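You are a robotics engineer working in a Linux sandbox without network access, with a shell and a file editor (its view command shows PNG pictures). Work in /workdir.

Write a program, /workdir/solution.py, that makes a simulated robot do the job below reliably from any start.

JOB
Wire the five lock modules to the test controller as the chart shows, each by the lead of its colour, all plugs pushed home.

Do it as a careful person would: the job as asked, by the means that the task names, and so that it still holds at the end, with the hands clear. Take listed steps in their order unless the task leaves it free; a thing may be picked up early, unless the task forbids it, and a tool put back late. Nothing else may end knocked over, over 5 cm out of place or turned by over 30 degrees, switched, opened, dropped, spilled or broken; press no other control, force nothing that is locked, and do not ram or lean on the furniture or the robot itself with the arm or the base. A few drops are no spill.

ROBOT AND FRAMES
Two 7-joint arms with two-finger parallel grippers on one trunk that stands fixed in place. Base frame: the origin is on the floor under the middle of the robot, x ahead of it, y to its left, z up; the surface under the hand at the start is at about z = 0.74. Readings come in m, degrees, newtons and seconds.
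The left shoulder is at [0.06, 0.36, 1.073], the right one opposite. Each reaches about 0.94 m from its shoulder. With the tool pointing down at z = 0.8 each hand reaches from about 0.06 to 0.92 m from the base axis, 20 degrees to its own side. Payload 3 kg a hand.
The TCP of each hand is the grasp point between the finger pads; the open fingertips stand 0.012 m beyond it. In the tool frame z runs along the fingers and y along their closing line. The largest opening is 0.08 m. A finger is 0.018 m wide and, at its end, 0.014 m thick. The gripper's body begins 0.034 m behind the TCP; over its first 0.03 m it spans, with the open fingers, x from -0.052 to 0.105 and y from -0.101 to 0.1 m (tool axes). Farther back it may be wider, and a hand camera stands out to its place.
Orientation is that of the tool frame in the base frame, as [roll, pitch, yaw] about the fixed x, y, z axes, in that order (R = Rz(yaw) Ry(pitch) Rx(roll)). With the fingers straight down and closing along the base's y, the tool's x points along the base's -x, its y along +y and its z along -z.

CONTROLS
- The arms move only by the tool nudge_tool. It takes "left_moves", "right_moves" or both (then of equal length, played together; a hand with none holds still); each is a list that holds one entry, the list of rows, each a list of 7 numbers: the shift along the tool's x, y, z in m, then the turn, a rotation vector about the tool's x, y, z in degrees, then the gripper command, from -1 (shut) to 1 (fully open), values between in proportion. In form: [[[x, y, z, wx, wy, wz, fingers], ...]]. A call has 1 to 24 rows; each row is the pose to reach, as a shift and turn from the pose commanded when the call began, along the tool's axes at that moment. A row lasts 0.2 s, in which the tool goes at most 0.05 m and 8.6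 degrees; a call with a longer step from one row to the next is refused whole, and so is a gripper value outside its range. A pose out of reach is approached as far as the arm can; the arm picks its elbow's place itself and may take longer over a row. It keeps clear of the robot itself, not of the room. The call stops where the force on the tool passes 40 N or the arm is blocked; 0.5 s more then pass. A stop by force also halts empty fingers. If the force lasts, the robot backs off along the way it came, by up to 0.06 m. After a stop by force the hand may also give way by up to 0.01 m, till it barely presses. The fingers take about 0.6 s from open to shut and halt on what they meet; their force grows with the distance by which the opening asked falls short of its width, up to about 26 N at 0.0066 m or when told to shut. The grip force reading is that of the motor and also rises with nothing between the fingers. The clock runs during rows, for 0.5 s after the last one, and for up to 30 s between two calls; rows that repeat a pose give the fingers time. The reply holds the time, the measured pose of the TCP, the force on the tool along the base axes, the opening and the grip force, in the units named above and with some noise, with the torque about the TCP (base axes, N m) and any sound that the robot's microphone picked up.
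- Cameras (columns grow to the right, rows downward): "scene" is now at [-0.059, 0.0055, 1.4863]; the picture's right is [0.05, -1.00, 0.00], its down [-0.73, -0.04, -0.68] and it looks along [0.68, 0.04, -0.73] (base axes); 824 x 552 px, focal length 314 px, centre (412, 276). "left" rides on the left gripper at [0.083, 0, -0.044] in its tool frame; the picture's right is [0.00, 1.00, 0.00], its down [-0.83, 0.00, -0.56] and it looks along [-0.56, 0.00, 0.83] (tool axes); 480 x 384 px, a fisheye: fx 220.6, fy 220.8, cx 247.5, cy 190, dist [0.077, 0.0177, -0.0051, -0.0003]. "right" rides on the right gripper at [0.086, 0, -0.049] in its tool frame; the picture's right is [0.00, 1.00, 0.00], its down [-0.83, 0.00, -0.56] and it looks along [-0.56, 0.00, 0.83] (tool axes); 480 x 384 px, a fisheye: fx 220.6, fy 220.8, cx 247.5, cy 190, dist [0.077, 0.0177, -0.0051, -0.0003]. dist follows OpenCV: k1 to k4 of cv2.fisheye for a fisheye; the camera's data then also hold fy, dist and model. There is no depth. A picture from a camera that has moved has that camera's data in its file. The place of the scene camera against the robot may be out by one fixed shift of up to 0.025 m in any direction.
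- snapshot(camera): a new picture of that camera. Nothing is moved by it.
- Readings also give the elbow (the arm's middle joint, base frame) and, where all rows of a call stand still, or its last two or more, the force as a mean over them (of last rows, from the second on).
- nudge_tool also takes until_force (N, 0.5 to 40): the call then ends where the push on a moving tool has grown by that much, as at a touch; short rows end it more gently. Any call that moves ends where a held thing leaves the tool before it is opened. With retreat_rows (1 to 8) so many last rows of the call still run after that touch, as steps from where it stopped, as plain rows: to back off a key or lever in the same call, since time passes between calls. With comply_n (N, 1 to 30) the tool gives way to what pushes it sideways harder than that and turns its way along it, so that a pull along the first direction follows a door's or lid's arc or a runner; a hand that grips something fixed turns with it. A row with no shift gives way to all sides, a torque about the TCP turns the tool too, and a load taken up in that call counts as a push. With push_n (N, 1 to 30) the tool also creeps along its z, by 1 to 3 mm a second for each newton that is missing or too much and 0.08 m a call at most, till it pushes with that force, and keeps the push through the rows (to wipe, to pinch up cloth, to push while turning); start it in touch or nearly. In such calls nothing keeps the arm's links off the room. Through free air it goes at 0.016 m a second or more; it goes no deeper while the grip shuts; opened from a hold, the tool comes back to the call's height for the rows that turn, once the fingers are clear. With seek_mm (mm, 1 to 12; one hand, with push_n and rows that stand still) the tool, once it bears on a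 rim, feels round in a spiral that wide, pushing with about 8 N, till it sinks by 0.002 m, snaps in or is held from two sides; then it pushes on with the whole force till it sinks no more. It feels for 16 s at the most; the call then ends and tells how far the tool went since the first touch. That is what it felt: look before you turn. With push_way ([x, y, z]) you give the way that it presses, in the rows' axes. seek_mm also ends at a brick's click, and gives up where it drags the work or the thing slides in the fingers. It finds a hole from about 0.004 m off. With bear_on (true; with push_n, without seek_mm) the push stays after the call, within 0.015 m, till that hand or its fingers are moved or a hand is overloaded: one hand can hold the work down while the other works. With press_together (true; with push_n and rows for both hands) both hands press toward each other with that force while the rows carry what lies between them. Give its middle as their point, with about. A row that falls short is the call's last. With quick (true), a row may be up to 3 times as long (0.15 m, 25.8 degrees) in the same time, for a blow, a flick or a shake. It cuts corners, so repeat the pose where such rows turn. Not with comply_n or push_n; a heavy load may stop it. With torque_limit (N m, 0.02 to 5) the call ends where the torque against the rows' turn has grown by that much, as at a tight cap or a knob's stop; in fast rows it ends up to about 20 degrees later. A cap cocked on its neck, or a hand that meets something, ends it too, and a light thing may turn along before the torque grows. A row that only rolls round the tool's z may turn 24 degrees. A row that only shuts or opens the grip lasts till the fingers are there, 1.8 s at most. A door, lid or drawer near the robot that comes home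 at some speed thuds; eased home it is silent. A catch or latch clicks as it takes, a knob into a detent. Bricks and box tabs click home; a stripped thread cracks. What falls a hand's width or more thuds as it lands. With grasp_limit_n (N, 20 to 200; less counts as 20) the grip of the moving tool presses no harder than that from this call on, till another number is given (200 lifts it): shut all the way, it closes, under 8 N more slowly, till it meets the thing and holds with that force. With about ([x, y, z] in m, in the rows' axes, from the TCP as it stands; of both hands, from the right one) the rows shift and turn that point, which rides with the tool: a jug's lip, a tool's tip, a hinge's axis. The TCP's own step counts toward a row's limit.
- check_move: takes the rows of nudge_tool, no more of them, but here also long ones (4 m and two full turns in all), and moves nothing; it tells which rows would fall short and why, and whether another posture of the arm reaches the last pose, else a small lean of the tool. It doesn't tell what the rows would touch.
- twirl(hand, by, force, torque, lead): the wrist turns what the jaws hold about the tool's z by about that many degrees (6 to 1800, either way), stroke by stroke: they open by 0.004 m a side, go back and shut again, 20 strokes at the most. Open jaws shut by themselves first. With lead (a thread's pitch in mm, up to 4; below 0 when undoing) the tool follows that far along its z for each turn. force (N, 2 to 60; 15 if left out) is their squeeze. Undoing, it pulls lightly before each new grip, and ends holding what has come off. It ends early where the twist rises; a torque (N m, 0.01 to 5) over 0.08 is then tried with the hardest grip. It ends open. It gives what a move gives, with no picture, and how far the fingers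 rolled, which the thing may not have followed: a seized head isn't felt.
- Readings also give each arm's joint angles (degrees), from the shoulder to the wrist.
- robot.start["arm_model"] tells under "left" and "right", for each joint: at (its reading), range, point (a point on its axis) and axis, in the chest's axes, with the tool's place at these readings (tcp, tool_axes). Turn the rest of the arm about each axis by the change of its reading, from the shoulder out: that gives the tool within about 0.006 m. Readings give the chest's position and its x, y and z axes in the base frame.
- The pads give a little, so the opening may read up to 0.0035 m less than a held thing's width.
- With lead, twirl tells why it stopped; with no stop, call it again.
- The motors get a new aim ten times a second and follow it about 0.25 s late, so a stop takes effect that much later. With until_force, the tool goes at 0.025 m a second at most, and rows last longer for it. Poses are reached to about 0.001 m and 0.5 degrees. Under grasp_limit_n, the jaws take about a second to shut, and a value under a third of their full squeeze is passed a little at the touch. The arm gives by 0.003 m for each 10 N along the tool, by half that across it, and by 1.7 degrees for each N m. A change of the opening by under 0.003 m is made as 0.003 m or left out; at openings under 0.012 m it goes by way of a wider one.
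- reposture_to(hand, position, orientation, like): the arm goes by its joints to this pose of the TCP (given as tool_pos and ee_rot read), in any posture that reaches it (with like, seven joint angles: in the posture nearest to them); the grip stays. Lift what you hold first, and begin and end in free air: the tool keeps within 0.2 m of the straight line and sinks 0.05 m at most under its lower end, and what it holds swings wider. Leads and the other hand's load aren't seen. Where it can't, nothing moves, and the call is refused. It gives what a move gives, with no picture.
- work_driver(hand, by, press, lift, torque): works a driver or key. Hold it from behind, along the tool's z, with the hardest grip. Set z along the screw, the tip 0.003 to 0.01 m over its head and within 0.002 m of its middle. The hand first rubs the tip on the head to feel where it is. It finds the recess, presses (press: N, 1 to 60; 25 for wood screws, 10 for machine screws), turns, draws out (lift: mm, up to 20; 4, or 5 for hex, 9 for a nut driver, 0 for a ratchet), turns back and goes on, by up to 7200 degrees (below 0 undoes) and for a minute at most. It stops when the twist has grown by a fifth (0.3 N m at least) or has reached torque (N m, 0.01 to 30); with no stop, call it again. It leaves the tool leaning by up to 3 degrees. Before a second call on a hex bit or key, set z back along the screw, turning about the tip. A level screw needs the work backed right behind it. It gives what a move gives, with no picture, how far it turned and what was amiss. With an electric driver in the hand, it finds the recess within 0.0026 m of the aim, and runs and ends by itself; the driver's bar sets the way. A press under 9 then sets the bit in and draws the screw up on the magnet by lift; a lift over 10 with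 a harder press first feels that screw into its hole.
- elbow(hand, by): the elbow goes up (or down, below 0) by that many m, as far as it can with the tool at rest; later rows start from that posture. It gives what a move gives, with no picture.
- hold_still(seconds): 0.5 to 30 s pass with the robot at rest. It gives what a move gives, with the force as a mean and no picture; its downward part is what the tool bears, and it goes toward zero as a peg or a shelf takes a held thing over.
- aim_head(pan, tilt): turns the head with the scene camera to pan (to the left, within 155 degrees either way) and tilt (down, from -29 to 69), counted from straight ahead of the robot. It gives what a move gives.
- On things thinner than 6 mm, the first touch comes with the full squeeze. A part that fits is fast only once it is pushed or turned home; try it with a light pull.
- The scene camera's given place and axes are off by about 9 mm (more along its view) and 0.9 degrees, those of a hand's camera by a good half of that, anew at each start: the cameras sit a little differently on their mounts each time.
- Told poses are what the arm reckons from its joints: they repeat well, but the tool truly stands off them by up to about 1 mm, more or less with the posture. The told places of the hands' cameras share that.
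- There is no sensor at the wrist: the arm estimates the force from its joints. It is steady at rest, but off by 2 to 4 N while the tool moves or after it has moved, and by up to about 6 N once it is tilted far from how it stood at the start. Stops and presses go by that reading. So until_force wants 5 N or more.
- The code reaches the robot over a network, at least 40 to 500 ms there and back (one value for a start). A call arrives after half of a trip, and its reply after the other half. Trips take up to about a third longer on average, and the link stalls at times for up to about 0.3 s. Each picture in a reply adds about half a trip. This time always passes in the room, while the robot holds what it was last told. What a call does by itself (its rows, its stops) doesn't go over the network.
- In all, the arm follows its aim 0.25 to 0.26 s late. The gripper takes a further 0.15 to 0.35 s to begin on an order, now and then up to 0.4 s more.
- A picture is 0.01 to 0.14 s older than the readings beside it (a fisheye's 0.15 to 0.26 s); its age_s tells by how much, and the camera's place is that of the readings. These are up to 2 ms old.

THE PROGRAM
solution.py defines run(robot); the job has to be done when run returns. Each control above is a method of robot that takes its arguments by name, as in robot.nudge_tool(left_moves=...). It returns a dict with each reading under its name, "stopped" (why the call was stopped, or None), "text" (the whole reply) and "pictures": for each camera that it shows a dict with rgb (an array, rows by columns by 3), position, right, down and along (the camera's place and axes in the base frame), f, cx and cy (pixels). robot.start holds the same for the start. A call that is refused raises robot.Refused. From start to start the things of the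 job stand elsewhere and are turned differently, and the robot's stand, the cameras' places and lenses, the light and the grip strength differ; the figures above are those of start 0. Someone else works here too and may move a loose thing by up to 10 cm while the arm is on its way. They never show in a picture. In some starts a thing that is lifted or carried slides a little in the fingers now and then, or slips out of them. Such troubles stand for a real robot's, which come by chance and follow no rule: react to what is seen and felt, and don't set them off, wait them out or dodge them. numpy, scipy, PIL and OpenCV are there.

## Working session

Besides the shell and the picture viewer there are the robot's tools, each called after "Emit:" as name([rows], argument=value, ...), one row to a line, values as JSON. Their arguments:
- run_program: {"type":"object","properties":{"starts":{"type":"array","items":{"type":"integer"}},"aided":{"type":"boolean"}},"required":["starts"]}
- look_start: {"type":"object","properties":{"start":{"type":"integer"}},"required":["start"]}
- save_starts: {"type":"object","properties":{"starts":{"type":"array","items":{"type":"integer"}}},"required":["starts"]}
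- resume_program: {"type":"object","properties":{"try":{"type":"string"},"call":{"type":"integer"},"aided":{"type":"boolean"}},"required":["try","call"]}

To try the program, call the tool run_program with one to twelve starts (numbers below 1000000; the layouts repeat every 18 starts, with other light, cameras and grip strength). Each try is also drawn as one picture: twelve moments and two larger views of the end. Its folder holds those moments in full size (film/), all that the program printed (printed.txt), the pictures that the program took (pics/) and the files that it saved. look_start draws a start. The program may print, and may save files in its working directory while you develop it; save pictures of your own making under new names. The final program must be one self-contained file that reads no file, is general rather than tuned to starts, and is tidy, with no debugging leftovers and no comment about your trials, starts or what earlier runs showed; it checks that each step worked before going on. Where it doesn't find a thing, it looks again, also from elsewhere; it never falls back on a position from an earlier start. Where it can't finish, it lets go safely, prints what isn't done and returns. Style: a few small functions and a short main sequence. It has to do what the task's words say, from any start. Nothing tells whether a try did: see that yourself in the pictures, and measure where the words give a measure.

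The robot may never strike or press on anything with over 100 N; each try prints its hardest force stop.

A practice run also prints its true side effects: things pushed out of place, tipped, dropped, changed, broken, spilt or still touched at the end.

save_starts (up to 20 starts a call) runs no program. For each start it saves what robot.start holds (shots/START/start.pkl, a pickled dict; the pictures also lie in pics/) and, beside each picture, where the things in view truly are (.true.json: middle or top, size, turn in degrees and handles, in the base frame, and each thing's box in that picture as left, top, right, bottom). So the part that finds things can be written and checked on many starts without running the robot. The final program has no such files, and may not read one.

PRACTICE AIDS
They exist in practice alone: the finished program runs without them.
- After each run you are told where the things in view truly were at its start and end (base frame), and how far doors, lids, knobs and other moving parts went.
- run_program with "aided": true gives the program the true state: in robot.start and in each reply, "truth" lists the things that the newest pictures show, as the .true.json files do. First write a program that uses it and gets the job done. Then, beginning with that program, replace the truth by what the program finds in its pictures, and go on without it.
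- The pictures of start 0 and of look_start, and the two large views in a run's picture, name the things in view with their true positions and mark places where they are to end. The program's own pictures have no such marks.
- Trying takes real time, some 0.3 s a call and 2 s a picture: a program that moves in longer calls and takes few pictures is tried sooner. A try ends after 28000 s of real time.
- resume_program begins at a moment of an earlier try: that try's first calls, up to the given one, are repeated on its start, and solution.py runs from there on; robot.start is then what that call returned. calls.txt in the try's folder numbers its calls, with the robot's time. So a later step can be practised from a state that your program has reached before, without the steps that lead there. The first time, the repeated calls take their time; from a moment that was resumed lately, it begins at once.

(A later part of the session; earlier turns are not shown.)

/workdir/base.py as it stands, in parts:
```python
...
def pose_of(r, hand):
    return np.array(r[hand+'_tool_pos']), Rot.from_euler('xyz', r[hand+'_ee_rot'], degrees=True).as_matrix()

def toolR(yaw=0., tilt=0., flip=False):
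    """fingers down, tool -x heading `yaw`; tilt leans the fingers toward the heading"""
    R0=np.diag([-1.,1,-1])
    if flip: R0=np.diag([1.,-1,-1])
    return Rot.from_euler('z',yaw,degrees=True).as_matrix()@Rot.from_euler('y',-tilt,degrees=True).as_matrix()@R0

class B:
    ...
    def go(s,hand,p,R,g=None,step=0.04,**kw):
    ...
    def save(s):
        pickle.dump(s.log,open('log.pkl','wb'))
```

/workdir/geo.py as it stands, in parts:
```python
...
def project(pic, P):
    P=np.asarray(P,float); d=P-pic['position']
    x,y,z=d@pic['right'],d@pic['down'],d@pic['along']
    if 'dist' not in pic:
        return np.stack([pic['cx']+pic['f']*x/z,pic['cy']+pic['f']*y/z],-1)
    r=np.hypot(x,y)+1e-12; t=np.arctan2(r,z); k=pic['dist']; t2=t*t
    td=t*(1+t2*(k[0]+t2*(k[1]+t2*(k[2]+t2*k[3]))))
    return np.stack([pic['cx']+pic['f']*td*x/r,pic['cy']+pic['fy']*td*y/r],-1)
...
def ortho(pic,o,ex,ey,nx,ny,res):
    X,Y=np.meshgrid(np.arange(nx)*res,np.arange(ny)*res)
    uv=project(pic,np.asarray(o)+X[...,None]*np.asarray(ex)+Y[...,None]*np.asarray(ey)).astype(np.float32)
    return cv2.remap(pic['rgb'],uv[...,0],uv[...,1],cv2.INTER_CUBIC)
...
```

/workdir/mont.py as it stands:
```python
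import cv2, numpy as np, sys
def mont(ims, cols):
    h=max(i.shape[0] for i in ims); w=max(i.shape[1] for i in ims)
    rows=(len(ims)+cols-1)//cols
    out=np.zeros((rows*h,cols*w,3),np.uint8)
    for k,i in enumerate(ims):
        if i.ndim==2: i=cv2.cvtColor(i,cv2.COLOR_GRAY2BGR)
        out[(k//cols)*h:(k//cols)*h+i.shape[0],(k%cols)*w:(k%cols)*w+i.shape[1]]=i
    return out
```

Emit:
run_program(starts=[0])

```text
start 0: the program ran to its end; ended at 162 s after 150 calls; force stops 0; side effects: none; picture: runs/003_start0/film.png
truly, at the start (base frame, m): white lead middle [0.595, -0.122, 0.742]; white plug middle [0.611, 0.138, 0.746], turned -4.0 degrees; white plug middle [0.576, -0.382, 0.746], turned 176.0 degrees; red lead middle [0.502, -0.064, 0.742]; red plug middle [0.498, 0.197, 0.746], turned 1.0 degrees; red plug middle [0.502, -0.324, 0.746], turned -179.0 degrees; blue lead middle [0.667, -0.12, 0.742]; blue plug middle [0.688, 0.14, 0.746], turned -5.0 degrees; blue plug middle [0.642, -0.379, 0.746], turned 175.0 degrees; green lead middle [0.578, -0.026, 0.742]; green plug middle [0.584, 0.237, 0.746], turned -2.0 degrees; green plug middle [0.569, -0.289, 0.746], turned 178.0 degrees; yellow lead middle [0.646, 0.066, 0.742]; yellow plug middle [0.646, 0.326, 0.746], turned 0.0 degrees; yellow plug middle [0.643, -0.195, 0.746], turned 180.0 degrees; wiring chart middle [0.939, -0.122, 0.923], turned -87.0 degrees
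truly, at the end (base frame, m): white lead middle [0.595, -0.122, 0.742]; white plug middle [0.611, 0.138, 0.746], turned -4.0 degrees; white plug middle [0.576, -0.382, 0.746], turned 176.0 degrees; red lead middle [0.502, -0.064, 0.742]; red plug middle [0.498, 0.197, 0.746], turned 1.0 degrees; red plug middle [0.502, -0.324, 0.746], turned -179.0 degrees; blue lead middle [0.667, -0.12, 0.742]; blue plug middle [0.688, 0.14, 0.746], turned -5.0 degrees; blue plug middle [0.642, -0.379, 0.746], turned 175.0 degrees; green lead middle [0.578, -0.026, 0.742]; green plug middle [0.584, 0.237, 0.746], turned -2.0 degrees; green plug middle [0.569, -0.289, 0.746], turned 178.0 degrees; yellow lead middle [0.646, 0.066, 0.742]; yellow plug middle [0.646, 0.326, 0.746], turned 0.0 degrees; yellow plug middle [0.643, -0.195, 0.746], turned 180.0 degrees; wiring chart middle [0.939, -0.122, 0.923], turned -87.0 degrees
left go [0.72 0.1  0.95] err [ 0.1  3.2 -0.1] [-0.5 -0.   7.4] None [-27.1, 90.2, 100.9, 81.0, -91.6, 100.3, -208.8] [-0.2, -0.4, -1.3] 0.0796 t 81.7
left go [0.5 0.4 1. ] err [ 220.1 -296.2  -49.7] [-0.3  0.3 97.5] None [-27.2, 90.0, 100.8, 81.1, -91.5, 100.3, -208.7] [-0.3, -0.1, -0.9] 0.0796 t 83.9
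right go [0.69 0.03 0.8 ] err [-0.3 -6.8 -0.5] [-0.1  0.1 -0. ] None [48.1, 50.2, -17.9, 93.3, 3.5, 22.1, 35.4] [-0.4, 1.6, -0.9] 0.0799 t 114.2
right go [ 0.74 -0.27  0.95] err [-1.6  2.5  1.1] [-0.4  0.1 -0.4] None [-18.3, 34.9, 31.9, 92.4, -21.1, 58.9, 20.4] [-0.4, 1.6, -0.1] 0.0799 t 150.1
right go [ 0.72 -0.2   0.95] err [ 0.  -4.4 -0.6] [  0.    0.1 -12.4] None [-41.5, 79.9, 91.6, 89.8, -79.8, 91.7, -209.0] [-1.8, -0.2, -2.5] 0.0799 t 161.1
```

```bash
cd /workdir; python3 -c "
from mont import *
from geo import *
import pickle
L=pickle.load(open('runs/003_start0/log.pkl','rb'))
F=[l for l in L if l['tag']=='fing']
ims=[]
for l in [F[0],F[3],F[5],F[9]]:
    print(l['state'][l['cam']+'_grip_width'])
    ims.append(cv2.resize(l['pic']['rgb'][225:350,90:410,::-1],None,fx=3,fy=3,interpolation=cv2.INTER_CUBIC))
cv2.imwrite('v/a.png',mont(ims,2))
"
```

```text
0.0801
0.02
0.0801
0.0
```

View /workdir/v/a.png

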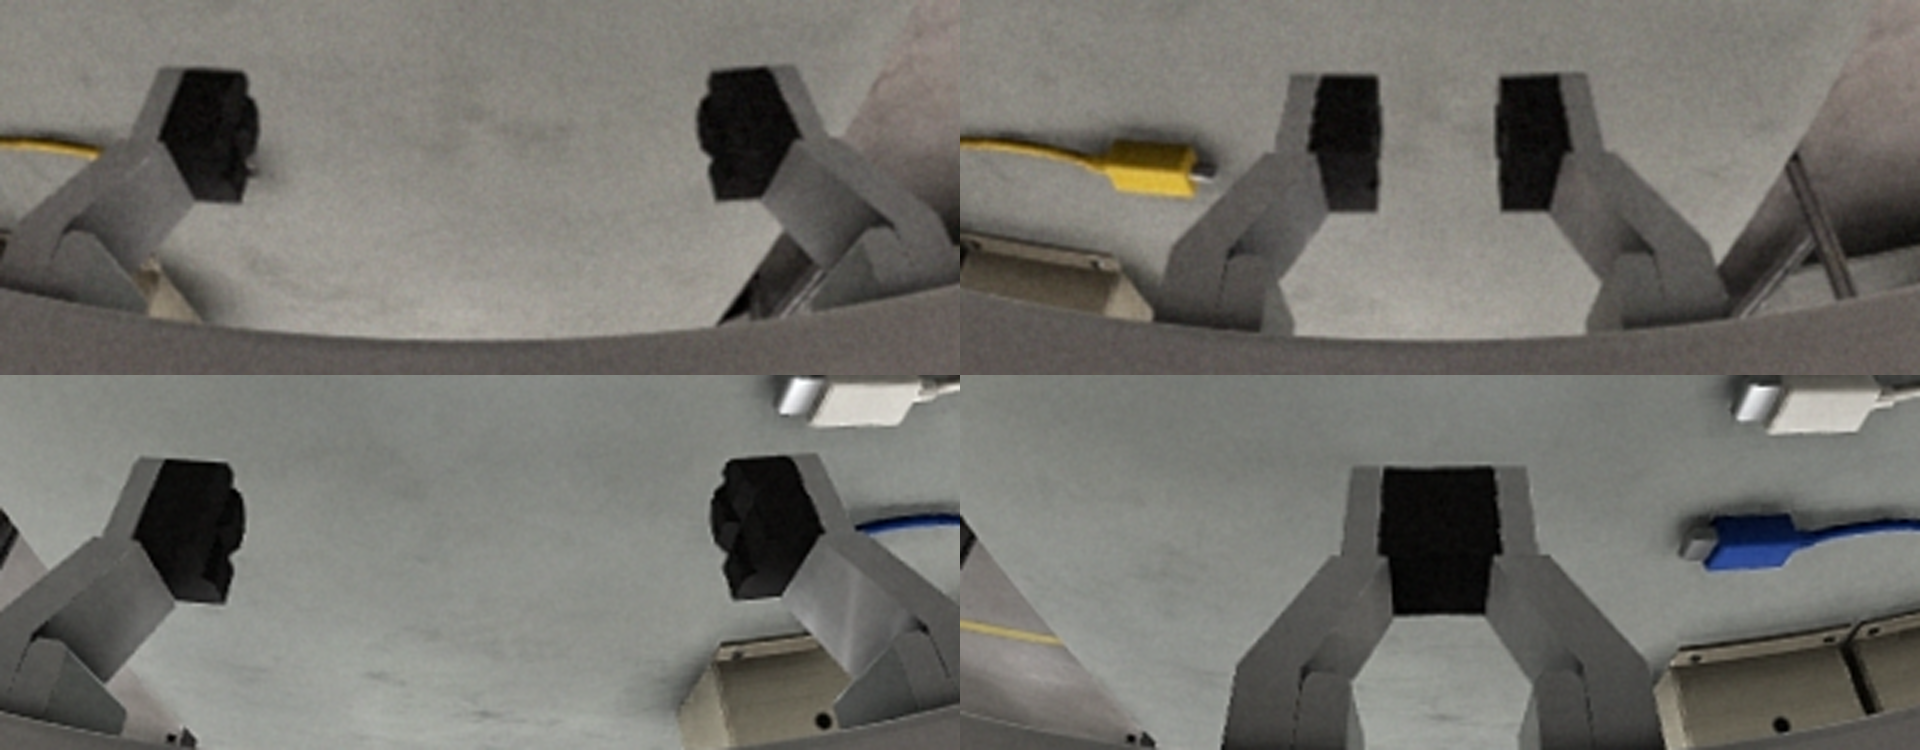

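```bash
cd /workdir; cat > ba.py <<'E'
from mont import *
from geo import *
from base import *
from scipy.optimize import least_squares
from scipy import ndimage as ndi
L=pickle.load(open('runs/003_start0/log.pkl','rb'))
R=[l for l in L if l['tag']=='row']
names='FINGER KEYPAD J1 J2 J3 J4 J5 MOTOR DOOR POWER'.split()
S0=np.array([[0.753,y,0.767] for y in (0.236,0.146,0.0726,0.030,-0.012,-0.0546,-0.0963,-0.170,-0.253,-0.336)])
def corr(l,he):
    p,T=pose_of(l['state'],l['cam']); pic=dict(l['pic'])
    dR=Rot.from_rotvec(T@he[3:]).as_matrix()
    pic['position']=pic['position']+T@he[:3]
    for k in ('right','down','along'): pic[k]=dR@pic[k]
    return pic
def detect(l,he,S,win):
    pic=corr(l,he); out=[]
    p,T=pose_of(l['state'],l['cam'])
    for j,s in enumerate(S):
        d=s-pic['position']; 
        if d[0]/np.linalg.norm(d)<0.45 or np.linalg.norm(d)>0.28: continue
        uv=project(pic,s)
        if not(25<uv[0]<455 and 10<uv[1]<310): continue
        if uv[1]>235 and abs(uv[0]-247)>55: continue
        res=0.0002; n=int(win/res)
        o=s+np.array([0,n*res,n*res])
        g=ortho(pic,o,[0,-1,0],[0,0,-1],2*n+1,2*n+1,res).astype(float).mean(2)
        g=ndi.gaussian_filter(g,1.5)
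        bg=np.median(g); gs=ndi.gaussian_filter(g,5)
        lo=gs.min(); 
        if lo>0.75*bg: continue
        m=g<(bg+g.min())/2
        lab,k=ndi.label(m); i=lab[np.unravel_index(gs.argmin(),gs.shape)]
        if i==0: continue
        m=lab==i
        if m[0].any() or m[-1].any() or m[:,0].any() or m[:,-1].any(): continue
        cy,cx=ndi.center_of_mass(m)
        P=o+np.array([0,-cx*res,-cy*res])
        ys,xs=np.nonzero(m)
        out.append((j,project(pic,P),np.ptp(xs)*res,np.ptp(ys)*res,np.linalg.norm(d)))
    return out
he={'left':np.zeros(6),'right':np.zeros(6)}; S=S0.copy()
for it,win in enumerate((0.012,0.011,0.010)):
    obs=[(l,detect(l,he[l['cam']],S,win)) for l in R]
    def res(x):
        h={'left':x[:6],'right':x[6:12]}; s=x[12:].reshape(-1,3); r=[]
        for l,o in obs:
            if not o: continue
            pic=corr(l,h[l['cam']])
            r.append((project(pic,s[[a[0] for a in o]])-np.array([a[1] for a in o])).ravel())
        return np.concatenate(r)
    x=least_squares(res,np.r_[he['left'],he['right'],S.ravel()],loss='soft_l1',f_scale=0.5,x_scale=1e-3)
    he={'left':x.x[:6],'right':x.x[6:12]}; S=x.x[12:].reshape(-1,3)
    print(len(x.fun)//2,'rms',np.sqrt(np.mean(x.fun**2)),np.median(abs(x.fun)))
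    for h in he: print(h,np.round(he[h][:3]*1000,2),np.round(np.degrees(he[h][3:]),2))
cov=np.linalg.inv(x.jac.T@x.jac)*0.3**2; print(np.round(np.sqrt(np.diag(cov))[:18]*1000,2))
for j,n in enumerate(names):
    sz=np.array([a[2:] for l,o in obs for a in o if a[0]==j and a[4]<0.16])
    print(n,np.round(S[j],4),np.round(np.median(sz,0)*1000,1),len(sz))
for l,o in obs:
    if o:
        pic=corr(l,he[l['cam']]); e=project(pic,S[[a[0] for a in o]])-np.array([a[1] for a in o])
        print(l['cam'],l['state'][l['cam']+'_tool_pos'],len(o),np.round(np.median(e,0),2),np.round(e.std(0),2))
pickle.dump((he,S),open('ba0.pkl','wb'))
ims=[]
for k in (0,1,2,22,21,20,19):
    l=R[k]; y=l['state'][l['cam']+'_tool_pos'][1]
    ims.append(ortho(corr(l,he[l['cam']]),[S[:,0].mean(),y+0.06,0.82],[0,-1,0],[0,0,-1],480,360,0.00025)[:,:,::-1])
cv2.imwrite('v/a.png',mont(ims,4))
E
python3 ba.py
```

```text
68 rms 0.19321560238712812 0.1163918427362205
left [  9.06  -1.62 -15.73] [-0.32 -0.23 -0.18]
right [ 0.98 -0.07 -4.92] [-0.34  0.18  0.04]
89 rms 0.19117650685914467 0.1216454824696882
left [  8.81  -1.1  -15.96] [-0.24 -0.17 -0.13]
right [ 1.09 -0.02 -4.96] [-0.36  0.13 -0.01]
89 rms 0.19128976149551638 0.11669366695750227
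left [  8.82  -1.13 -15.96] [-0.25 -0.17 -0.14]
right [ 1.09 -0.01 -4.96] [-0.36  0.13 -0.01]
[0.26 0.28 0.43 0.88 1.13 0.97 0.29 0.29 0.42 0.96 1.27 1.06 0.42 0.22
 0.5  0.29 0.21 0.48]
FINGER [0.7439 0.2356 0.7747] nan 0
KEYPAD [0.744  0.1456 0.7748] nan 0
J1 [0.744  0.0716 0.7748] nan 0
J2 [0.7438 0.0296 0.7748] nan 0
J3 [ 0.744  -0.0123  0.7748] nan 0
J4 [ 0.7439 -0.0543  0.7748] nan 0
J5 [ 0.7439 -0.0961  0.7747] nan 0
MOTOR [ 0.7442 -0.17    0.7747] nan 0
DOOR [ 0.7441 -0.253   0.7746] nan 0
POWER [ 0.7443 -0.3359  0.7746] nan 0
left [0.6891, 0.2391, 0.7996] 1 [ 0.02 -0.08] [0. 0.]
left [0.6903, 0.1501, 0.8001] 1 [ 0.04 -0.01] [0. 0.]
left [0.6896, 0.0595, 0.8] 2 [-0.18 -0.18] [0.08 0.05]
left [0.69, -0.028, 0.7998] 2 [ 0.06 -0.13] [0.04 0.02]
left [0.6904, -0.1203, 0.8003] 1 [-0.07  0.28] [0. 0.]
left [0.6302, -0.0512, 0.8592] 6 [0.08 0.09] [0.1  0.09]
left [0.6292, 0.1, 0.8614] 5 [0.17 0.22] [0.03 0.07]
left [0.6302, 0.2, 0.8592] 3 [-0.11 -0.12] [0.06 0.03]
left [0.6398, 0.2202, 0.8403] 2 [0.18 0.08] [0.02 0.03]
left [0.6399, 0.1192, 0.8402] 4 [ 0.02 -0.07] [0.12 0.06]
left [0.6407, 0.0217, 0.8401] 6 [ 0.05 -0.1 ] [0.18 0.1 ]
left [0.6397, 0.0396, 0.8397] 6 [-0.14 -0.02] [0.1  0.03]
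left [0.6401, 0.1384, 0.8401] 4 [-0.09  0.07] [0.1  0.11]
left [0.6598, 0.14, 0.8604] 1 [-0.14 -0.1 ] [0. 0.]
left [0.6601, 0.0, 0.8596] 3 [-0.06  0.07] [0.16 0.1 ]
right [0.6902, -0.3405, 0.8003] 1 [ 0.13 -0.43] [0. 0.]
right [0.6903, -0.2494, 0.8005] 1 [ 0.31 -0.11] [0. 0.]
right [0.6901, -0.1607, 0.7996] 1 [ 0.06 -0.24] [0. 0.]
right [0.69, -0.0697, 0.8002] 2 [0.21 0.16] [0.04 0.08]
right [0.6896, 0.0233, 0.7995] 2 [-0.09 -0.02] [0.12 0.04]
right [0.6298, 0.001, 0.859] 6 [ 0.24 -0.03] [0.2 0.1]
right [0.6309, -0.1499, 0.8607] 5 [ 0.36 -0.04] [0.06 0.06]
right [0.6289, -0.2999, 0.8608] 3 [0.3  0.09] [0.03 0.06]
right [0.6402, -0.32, 0.84] 2 [-0.08 -0.16] [0.07 0.01]
right [0.6401, -0.2201, 0.8401] 4 [-0.22  0.08] [0.08 0.08]
right [0.6397, -0.1201, 0.8396] 5 [-0.04  0.16] [0.05 0.06]
right [0.6398, -0.1198, 0.8405] 4 [-0.36 -0.07] [0.09 0.13]
right [0.6401, -0.2204, 0.839] 3 [-0.41  0.05] [0.12 0.13]
right [0.6605, -0.2495, 0.8602] 1 [-0.31 -0.06] [0. 0.]
right [0.6589, -0.1004, 0.8598] 2 [-0.53 -0.12] [0.   0.01]
numpy/_core/fromnumeric.py:3860: RuntimeWarning: Mean of empty slice.
  return _methods._mean(a, axis=axis, dtype=dtype,
numpy/_core/_methods.py:144: RuntimeWarning: invalid value encountered in scalar divide
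  ret = ret.dtype.type(ret / rcount)
```

View /workdir/v/a.png

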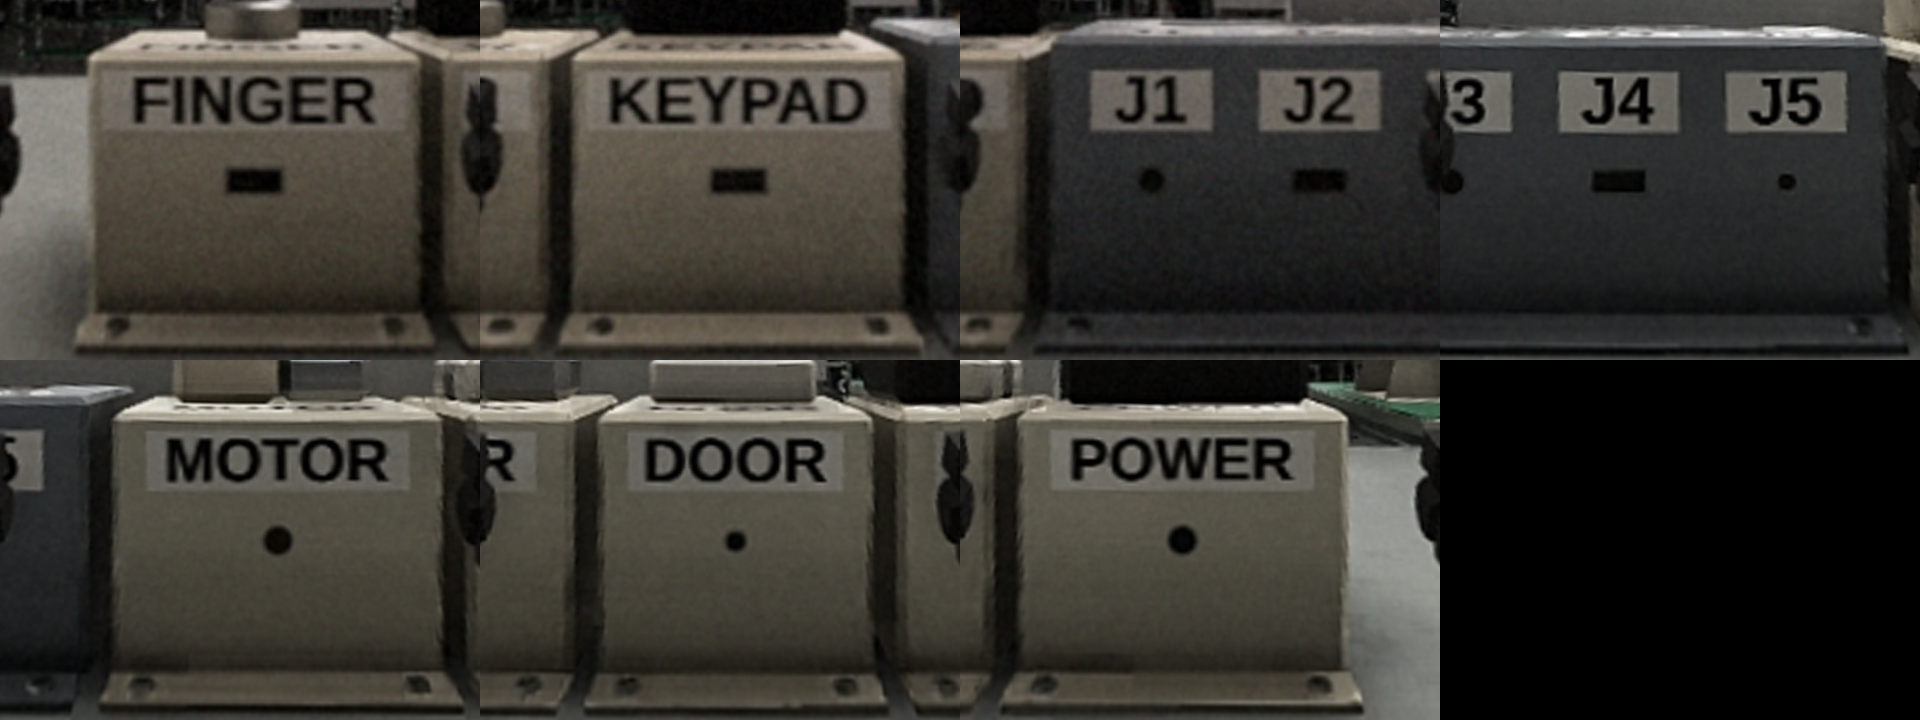

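```bash
cd /workdir; cat > t1.py <<'E'
from mont import *
from geo import *
from base import *
from scipy import ndimage as ndi
L=pickle.load(open('runs/003_start0/log.pkl','rb'))
he,S=pickle.load(open('ba0.pkl','rb'))
def corr(l,he):
    p,T=pose_of(l['state'],l['cam']); pic=dict(l['pic'])
    dR=Rot.from_rotvec(T@he[3:]).as_matrix()
    pic['position']=pic['position']+T@he[:3]
    for k in ('right','down','along'): pic[k]=dR@pic[k]
    return pic
def intool(l,he):
    p,T=pose_of(l['state'],l['cam']); pic=corr(l,he)
    pic['position']=T.T@(pic['position']-p)
    for k in ('right','down','along'): pic[k]=T.T@pic[k]
    return pic
if __name__=='__main__':
  R=[l for l in L if l['tag']=='row']
  ims=[]
  for k in (16,35):
    l=R[k]; y=l['state'][l['cam']+'_tool_pos'][1]
    ims.append(ortho(corr(l,he[l['cam']]),[0.86,y+0.16,0.805],[0,-1,0],[-1,0,0],800,350,0.0004)[:,:,::-1])
  F=[l for l in L if l['tag']=='fing']
  for l in (F[3],F[8]):
    pic=intool(l,he[l['cam']]); print(np.round(pic['position'],4),np.round(pic['along'],4))
    w=l['state'][l['cam']+'_grip_width']
    im=cv2.resize(pic['rgb'][235:310,170:330,::-1],None,fx=5,fy=5,interpolation=cv2.INTER_CUBIC)
    for s in (-1,1):
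      for x in (-.009,.009):
        for z in (-.006,.012):
          for y in (0,0.008):
            u=(project(pic,[x,s*(w/2+y),z])-[170,235]+.5)*5-.5
            cv2.circle(im,tuple(np.round(u).astype(int)),2,(0,255,255),-1)
    ims.append(im)
  cv2.imwrite('v/a.png',mont(ims,2))
E
python3 t1.py
```

```text
[ 0.0923 -0.0013 -0.0592] [-0.5639  0.0035  0.8257]
[ 0.0868 -0.0002 -0.0537] [-0.5601  0.0044  0.8285]
```

View /workdir/v/a.png

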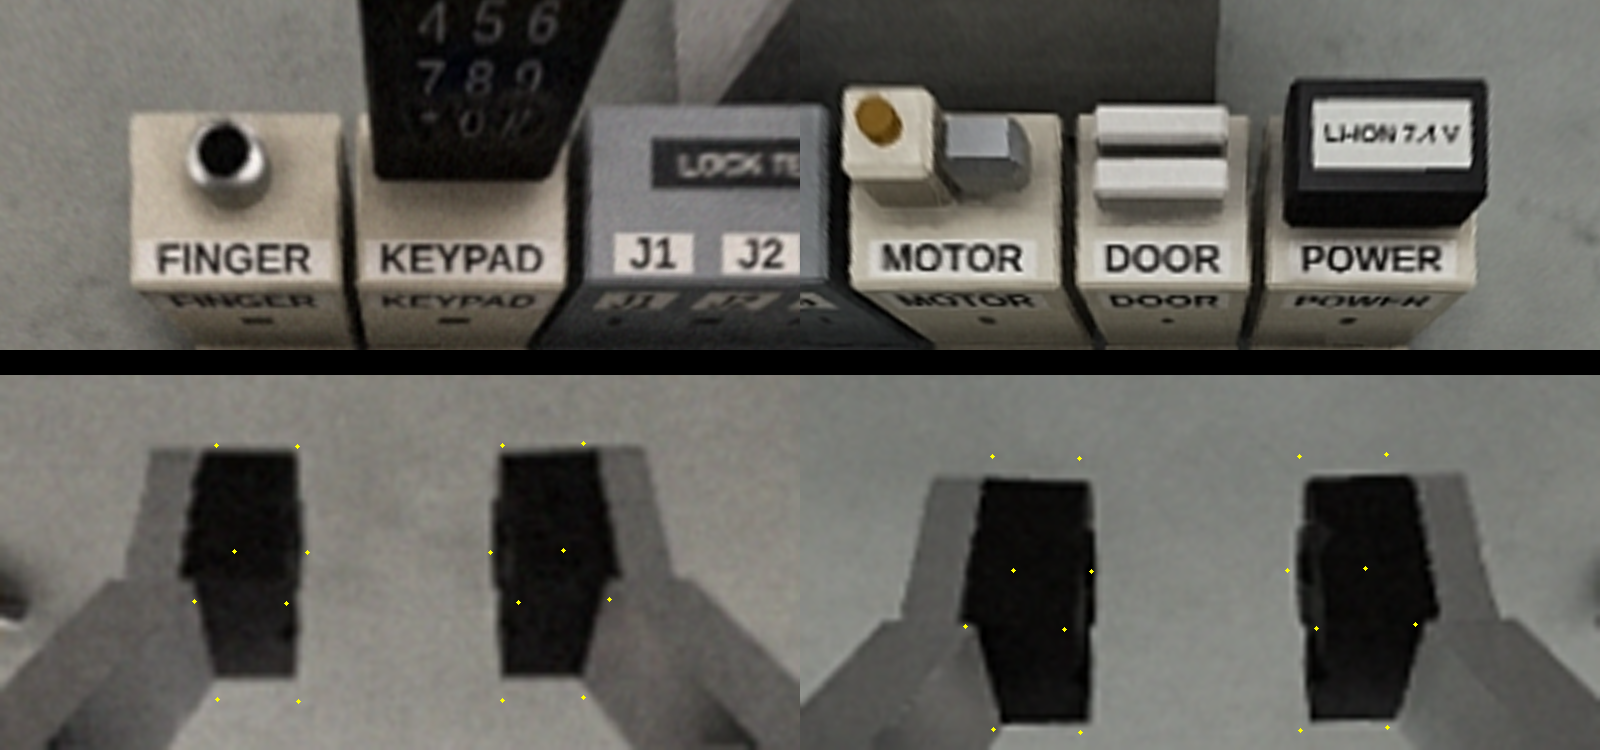

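View /workdir/runs/003_start0/film.png

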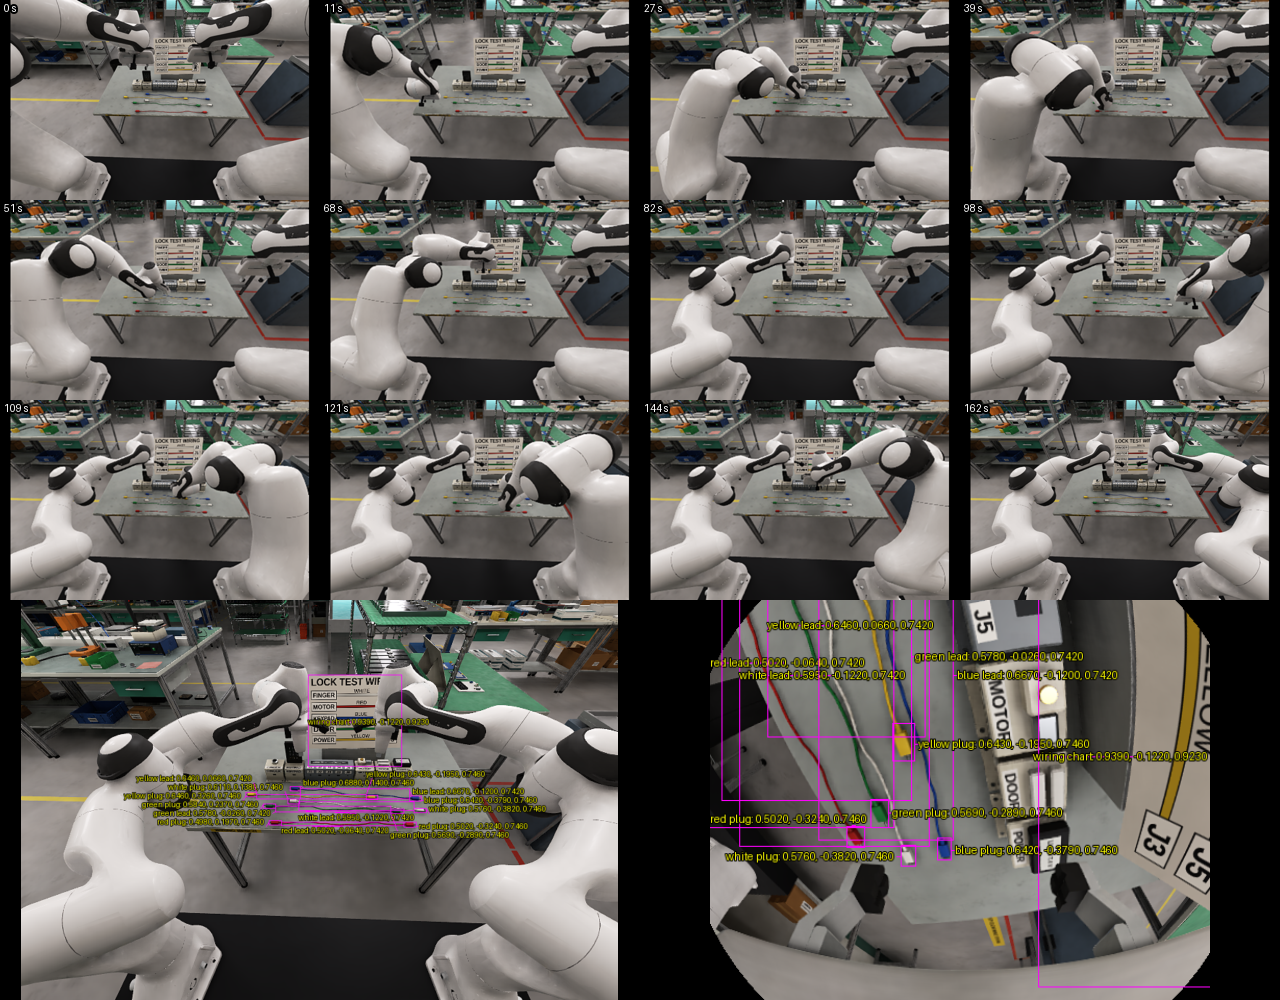

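```bash
cd /workdir; cat > ex3.py <<'E'
def run(robot):
    b=B(robot)
    def snap(h,tag):
        b.last=robot.hold_still(seconds=0.5); b.snap(h,tag)
    def show(t,h='left'):
        r=b.last; print(t,r[h+'_tool_pos'],r[h+'_ee_rot'],r[h+'_force'],r[h+'_wrist_torque'],r[h+'_grip_width'],r[h+'_grip_force'],r['stopped'],{k:v for k,v in r.items() if not k.startswith(('left','right','chest','head')) and k not in('text','truth','pictures','stopped')})
    try:
        b.go('right',[0.55,-0.12,0.87],toolR(90,45))
        b.go('left',[0.55,0.12,0.83],toolR(0,0)); snap('right','side')
        b.go('left',[0.55,0.12,0.83],toolR(90,0)); snap('right','side')
        b.go('right',[0.5,-0.35,0.95],toolR(0,0))
        # red plug
        h=np.radians(91); d=np.array([np.cos(h),np.sin(h),0])
        c=np.array([0.498,0.197,0.746])
        R=toolR(91,12)
        b.go('left',c+[0,0,0.05],R,g=-0.25); snap('left','hover')
        b.go('left',c+[0,0,0.022],R); snap('left','hover')
        b.go('left',c+[0,0,0.0],R,until_force=6,step=0.004); show('touch')
        p,_=pose_of(b.last,'left')
        b.go('left',c+[0,0,0.009],R); show('up'); snap('left','around')
        b.go('left',c+[0,0,0.009],R,g=-1); show('shut'); snap('left','held')
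        b.go('left',c+[0,0,0.07],R); snap('left','held'); print([t for t in b.snap('scene') and b.log[-1]['snap']['truth']['things'] if t['name']=='red plug'] if isinstance(b.log[-1]['snap']['truth'],dict) else [t for t in b.log[-1]['snap']['truth'] if t['name']=='red plug'])
        R=toolR(0,12)
        s=np.array([0.744,0.0716,0.7748+0.009])
        b.go('left',s+[-0.08,0,0.03],R)
        b.go('left',s+[-0.05,0,0.0],R); snap('left','pre')
        b.go('right',[0.70,-0.12,0.83],toolR(90,25)); snap('right','side')
        b.go('left',s+[-0.03,0,0.0],R); snap('left','pre'); snap('right','side'); show('pre')
    finally:
        b.save()
E
cat base.py ex3.py > solution.py
```

```text
(no output)
```

Emit:
run_program(starts=[0], aided=true)

```text
start 0: the program ran to its end; ended at 41 s after 36 calls; force stops 1, the hardest at 40 N; side effects: rig red lead a is still touched; picture: runs/004_start0/film.png
truly, at the start (base frame, m): white lead middle [0.595, -0.122, 0.742]; white plug middle [0.611, 0.138, 0.746], turned -4.0 degrees; white plug middle [0.576, -0.382, 0.746], turned 176.0 degrees; red lead middle [0.502, -0.064, 0.742]; red plug middle [0.498, 0.197, 0.746], turned 1.0 degrees; red plug middle [0.502, -0.324, 0.746], turned -179.0 degrees; blue lead middle [0.667, -0.12, 0.742]; blue plug middle [0.688, 0.14, 0.746], turned -5.0 degrees; blue plug middle [0.642, -0.379, 0.746], turned 175.0 degrees; green lead middle [0.578, -0.026, 0.742]; green plug middle [0.584, 0.237, 0.746], turned -2.0 degrees; green plug middle [0.569, -0.289, 0.746], turned 178.0 degrees; yellow lead middle [0.646, 0.066, 0.742]; yellow plug middle [0.646, 0.326, 0.746], turned 0.0 degrees; yellow plug middle [0.643, -0.195, 0.746], turned 180.0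 degrees; wiring chart middle [0.939, -0.122, 0.923], turned -87.0 degrees
truly, at the end (base frame, m): white lead middle [0.595, -0.122, 0.742]; white plug middle [0.611, 0.138, 0.746], turned -4.0 degrees; white plug middle [0.576, -0.382, 0.746], turned 176.0 degrees; red lead middle [0.549, -0.092, 0.749]; red plug middle [0.714, 0.071, 0.775], turned -90.0 degrees; red plug middle [0.504, -0.336, 0.746], turned -174.0 degrees; blue lead middle [0.667, -0.12, 0.742]; blue plug middle [0.688, 0.14, 0.746], turned -5.0 degrees; blue plug middle [0.642, -0.379, 0.746], turned 175.0 degrees; green lead middle [0.578, -0.026, 0.742]; green plug middle [0.584, 0.237, 0.746], turned -2.0 degrees; green plug middle [0.569, -0.289, 0.746], turned 178.0 degrees; yellow lead middle [0.646, 0.066, 0.742]; yellow plug middle [0.646, 0.326, 0.746], turned 0.0 degrees; yellow plug middle [0.643, -0.195, 0.746], turned 180.0 degrees; wiring chart middle [0.939, -0.122, 0.923], turned -87.0 degrees
left go [0.498 0.197 0.746] err [ 0.9 -0.7  7.9] [-0.2 -0.   0. ] stopped in row 6 (left hand): the force on the tool passed its limit at 40 N (the readings are from after the stop); the commanded pose is now the measured one [60.4, 33.4, -32.1, 136.9, 19.7, 21.6, 103.9] [0.8, -0.4, -0.3] 0.0301 t 20.6
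touch [0.4989, 0.1963, 0.7539] [-180.0, 11.8, -89.0] [0.8, -0.4, -0.3] [0.21, 0.07, 0.1] 0.0301 0.0 stopped in row 6 (left hand): the force on the tool passed its limit at 40 N (the readings are from after the stop); the commanded pose is now the measured one {'time': 20.6, 'stops so far': '1, the hardest at 40 N', 'stopped in row 6 (left hand)': 'the force on the tool passed its limit at 40 N (the readings are from after the stop); the commanded pose is now the measured one'}
up [0.4977, 0.1974, 0.7547] [180.0, 11.7, -89.0] [0.5, -0.3, -0.8] [0.3, -0.05, 0.04] 0.0304 0.0 None {'time': 21.4, 'stops so far': '1, the hardest at 40 N'}
shut [0.4977, 0.1964, 0.7551] [-180.0, 12.3, -89.0] [0.6, -0.7, -1.2] [0.29, 0.07, -0.01] 0.015 26.1 None {'time': 24.1, 'stops so far': '1, the hardest at 40 N'}
[{'name': 'red plug', 'centre': [0.498, 0.197, 0.807], 'size': [0.016, 0.012, 0.048], 'yaw': 1.0, 'tilt': 90, 'foot_top_z': [0.801, 0.813]}, {'name': 'red plug', 'centre': [0.503, -0.317, 0.746], 'size': [0.016, 0.012, 0.048], 'yaw': -178.0, 'tilt': 90, 'foot_top_z': [0.74, 0.752]}]
pre [0.7137, 0.0713, 0.784] [180.0, 12.0, -179.9] [0.5, -0.1, -2.4] [0.07, 0.09, 0.1] 0.015 26.3 None {'time': 41.0, 'stops so far': '1, the hardest at 40 N'}
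```

```bash
cd /workdir; cat > t2.py <<'E'
from t1 import *
L=pickle.load(open('runs/004_start0/log.pkl','rb'))
for i,l in enumerate(L): print(i,l['tag'],l['cam'],l['state']['left_tool_pos'])
ims=[]
l=L[0]; ims.append(ortho(corr(l,he['right']),[0.55-0.13,0.12,0.83+0.13],[1,0,0],[0,0,-1],520,320,0.0005)[:,:,::-1])
l=L[1]; ims.append(ortho(corr(l,he['right']),[0.55-0.13,0.12,0.83+0.13],[1,0,0],[0,0,-1],520,320,0.0005)[:,:,::-1])
l=L[-1]; ims.append(ortho(corr(l,he['right']),[0.714-0.13,0.0716,0.784+0.11],[1,0,0],[0,0,-1],520,320,0.0005)[:,:,::-1])
for k in (2,3,4,5,6,8,10):
    ims.append(cv2.resize(L[k]['pic']['rgb'][170:330,118:378,::-1],None,fx=2,fy=2,interpolation=cv2.INTER_CUBIC))
ims.append(L[0]['pic']['rgb'][:320,:,::-1]); ims.append(L[-1]['pic']['rgb'][:320,:,::-1])
cv2.imwrite('v/a.png',mont(ims,3))
E
python3 t2.py
```

```text
0 side right [0.5502, 0.1197, 0.8298]
1 side right [0.5503, 0.1202, 0.8299]
2 hover left [0.4974, 0.197, 0.7965]
3 hover left [0.4976, 0.1973, 0.7677]
4 around left [0.4977, 0.1975, 0.7547]
5 held left [0.4977, 0.1964, 0.7552]
6 held left [0.4985, 0.1976, 0.816]
7 pre left [0.6934, 0.0713, 0.7835]
8 side right [0.6933, 0.0714, 0.7834]
9 pre left [0.7137, 0.0713, 0.784]
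10 side right [0.7137, 0.0713, 0.784]
```

View /workdir/v/a.png

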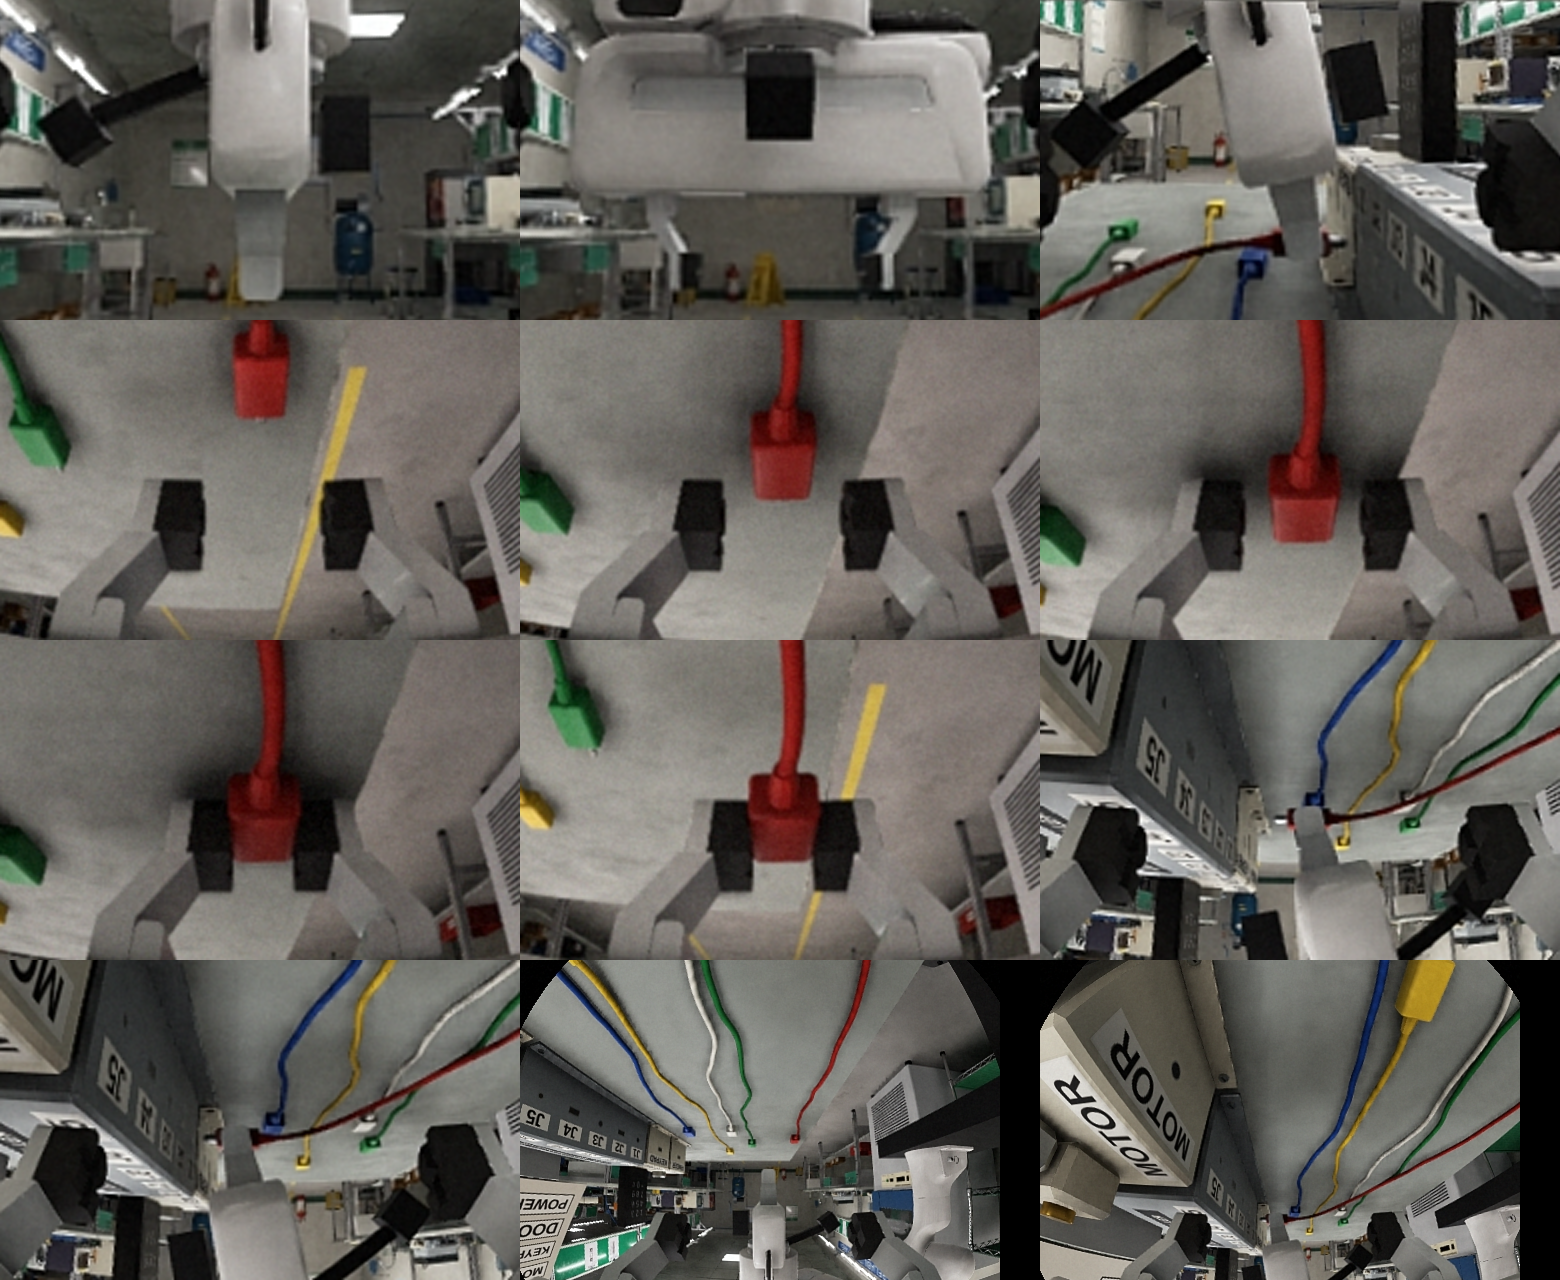

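```bash
cd /workdir; tail -3 runs/004_start0/calls.txt; cat > ex4.py <<'E'
def run(robot):
    b=B(robot); b.grip['left']=-1
    def snap(h,tag):
        b.last=robot.hold_still(seconds=0.5); b.snap(h,tag)
    def show(t,h='left'):
        r=b.last; print(t,r['time'],r[h+'_tool_pos'],r[h+'_ee_rot'],r[h+'_force'],r[h+'_wrist_torque'],r[h+'_grip_width'],r['stopped'],{k:v for k,v in r.items() if not k.startswith(('left','right','chest','head','stop')) and k not in('text','truth','pictures','time')})
    def tr():
        b.snap('right','side'); print('   ',[(t['centre'],t['yaw'],t['tilt']) for t in b.log[-1]['snap']['truth'] if t['name']=='red plug'][:1])
    try:
        b.last=robot.hold_still(seconds=0.5); show('start')
        R=toolR(0,12)
        s=np.array([0.744,0.0716,0.7748+0.009])
        for x in np.arange(-0.026,-0.006,0.002):
            b.go('left',s+[x,0,0.0],R,step=0.001); show('x%.3f'%x)
            if b.last['left_force'][0]<-22: break
        tr()
        p,_=pose_of(b.last,'left')
        b.go('left',p,R,step=0.001); show('relax')
        for k in (1,2):
            b.go('left',p-[0.0007*k,0,0],R,step=0.001); show('pull')
        tr()
        b.go('left',p,R,step=0.001); show('relax')
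        b.go('left',p,R,g=-0.35); show('open'); snap('left','open')
        b.go('left',p+[-0.005,0,0.04],R); snap('left','up'); tr()
    finally:
        b.save()
E
cat base.py ex4.py > solution.py
```

```text
34 39.8 s snapshot
35 41.0 s hold_still
36 41.2 s snapshot
```

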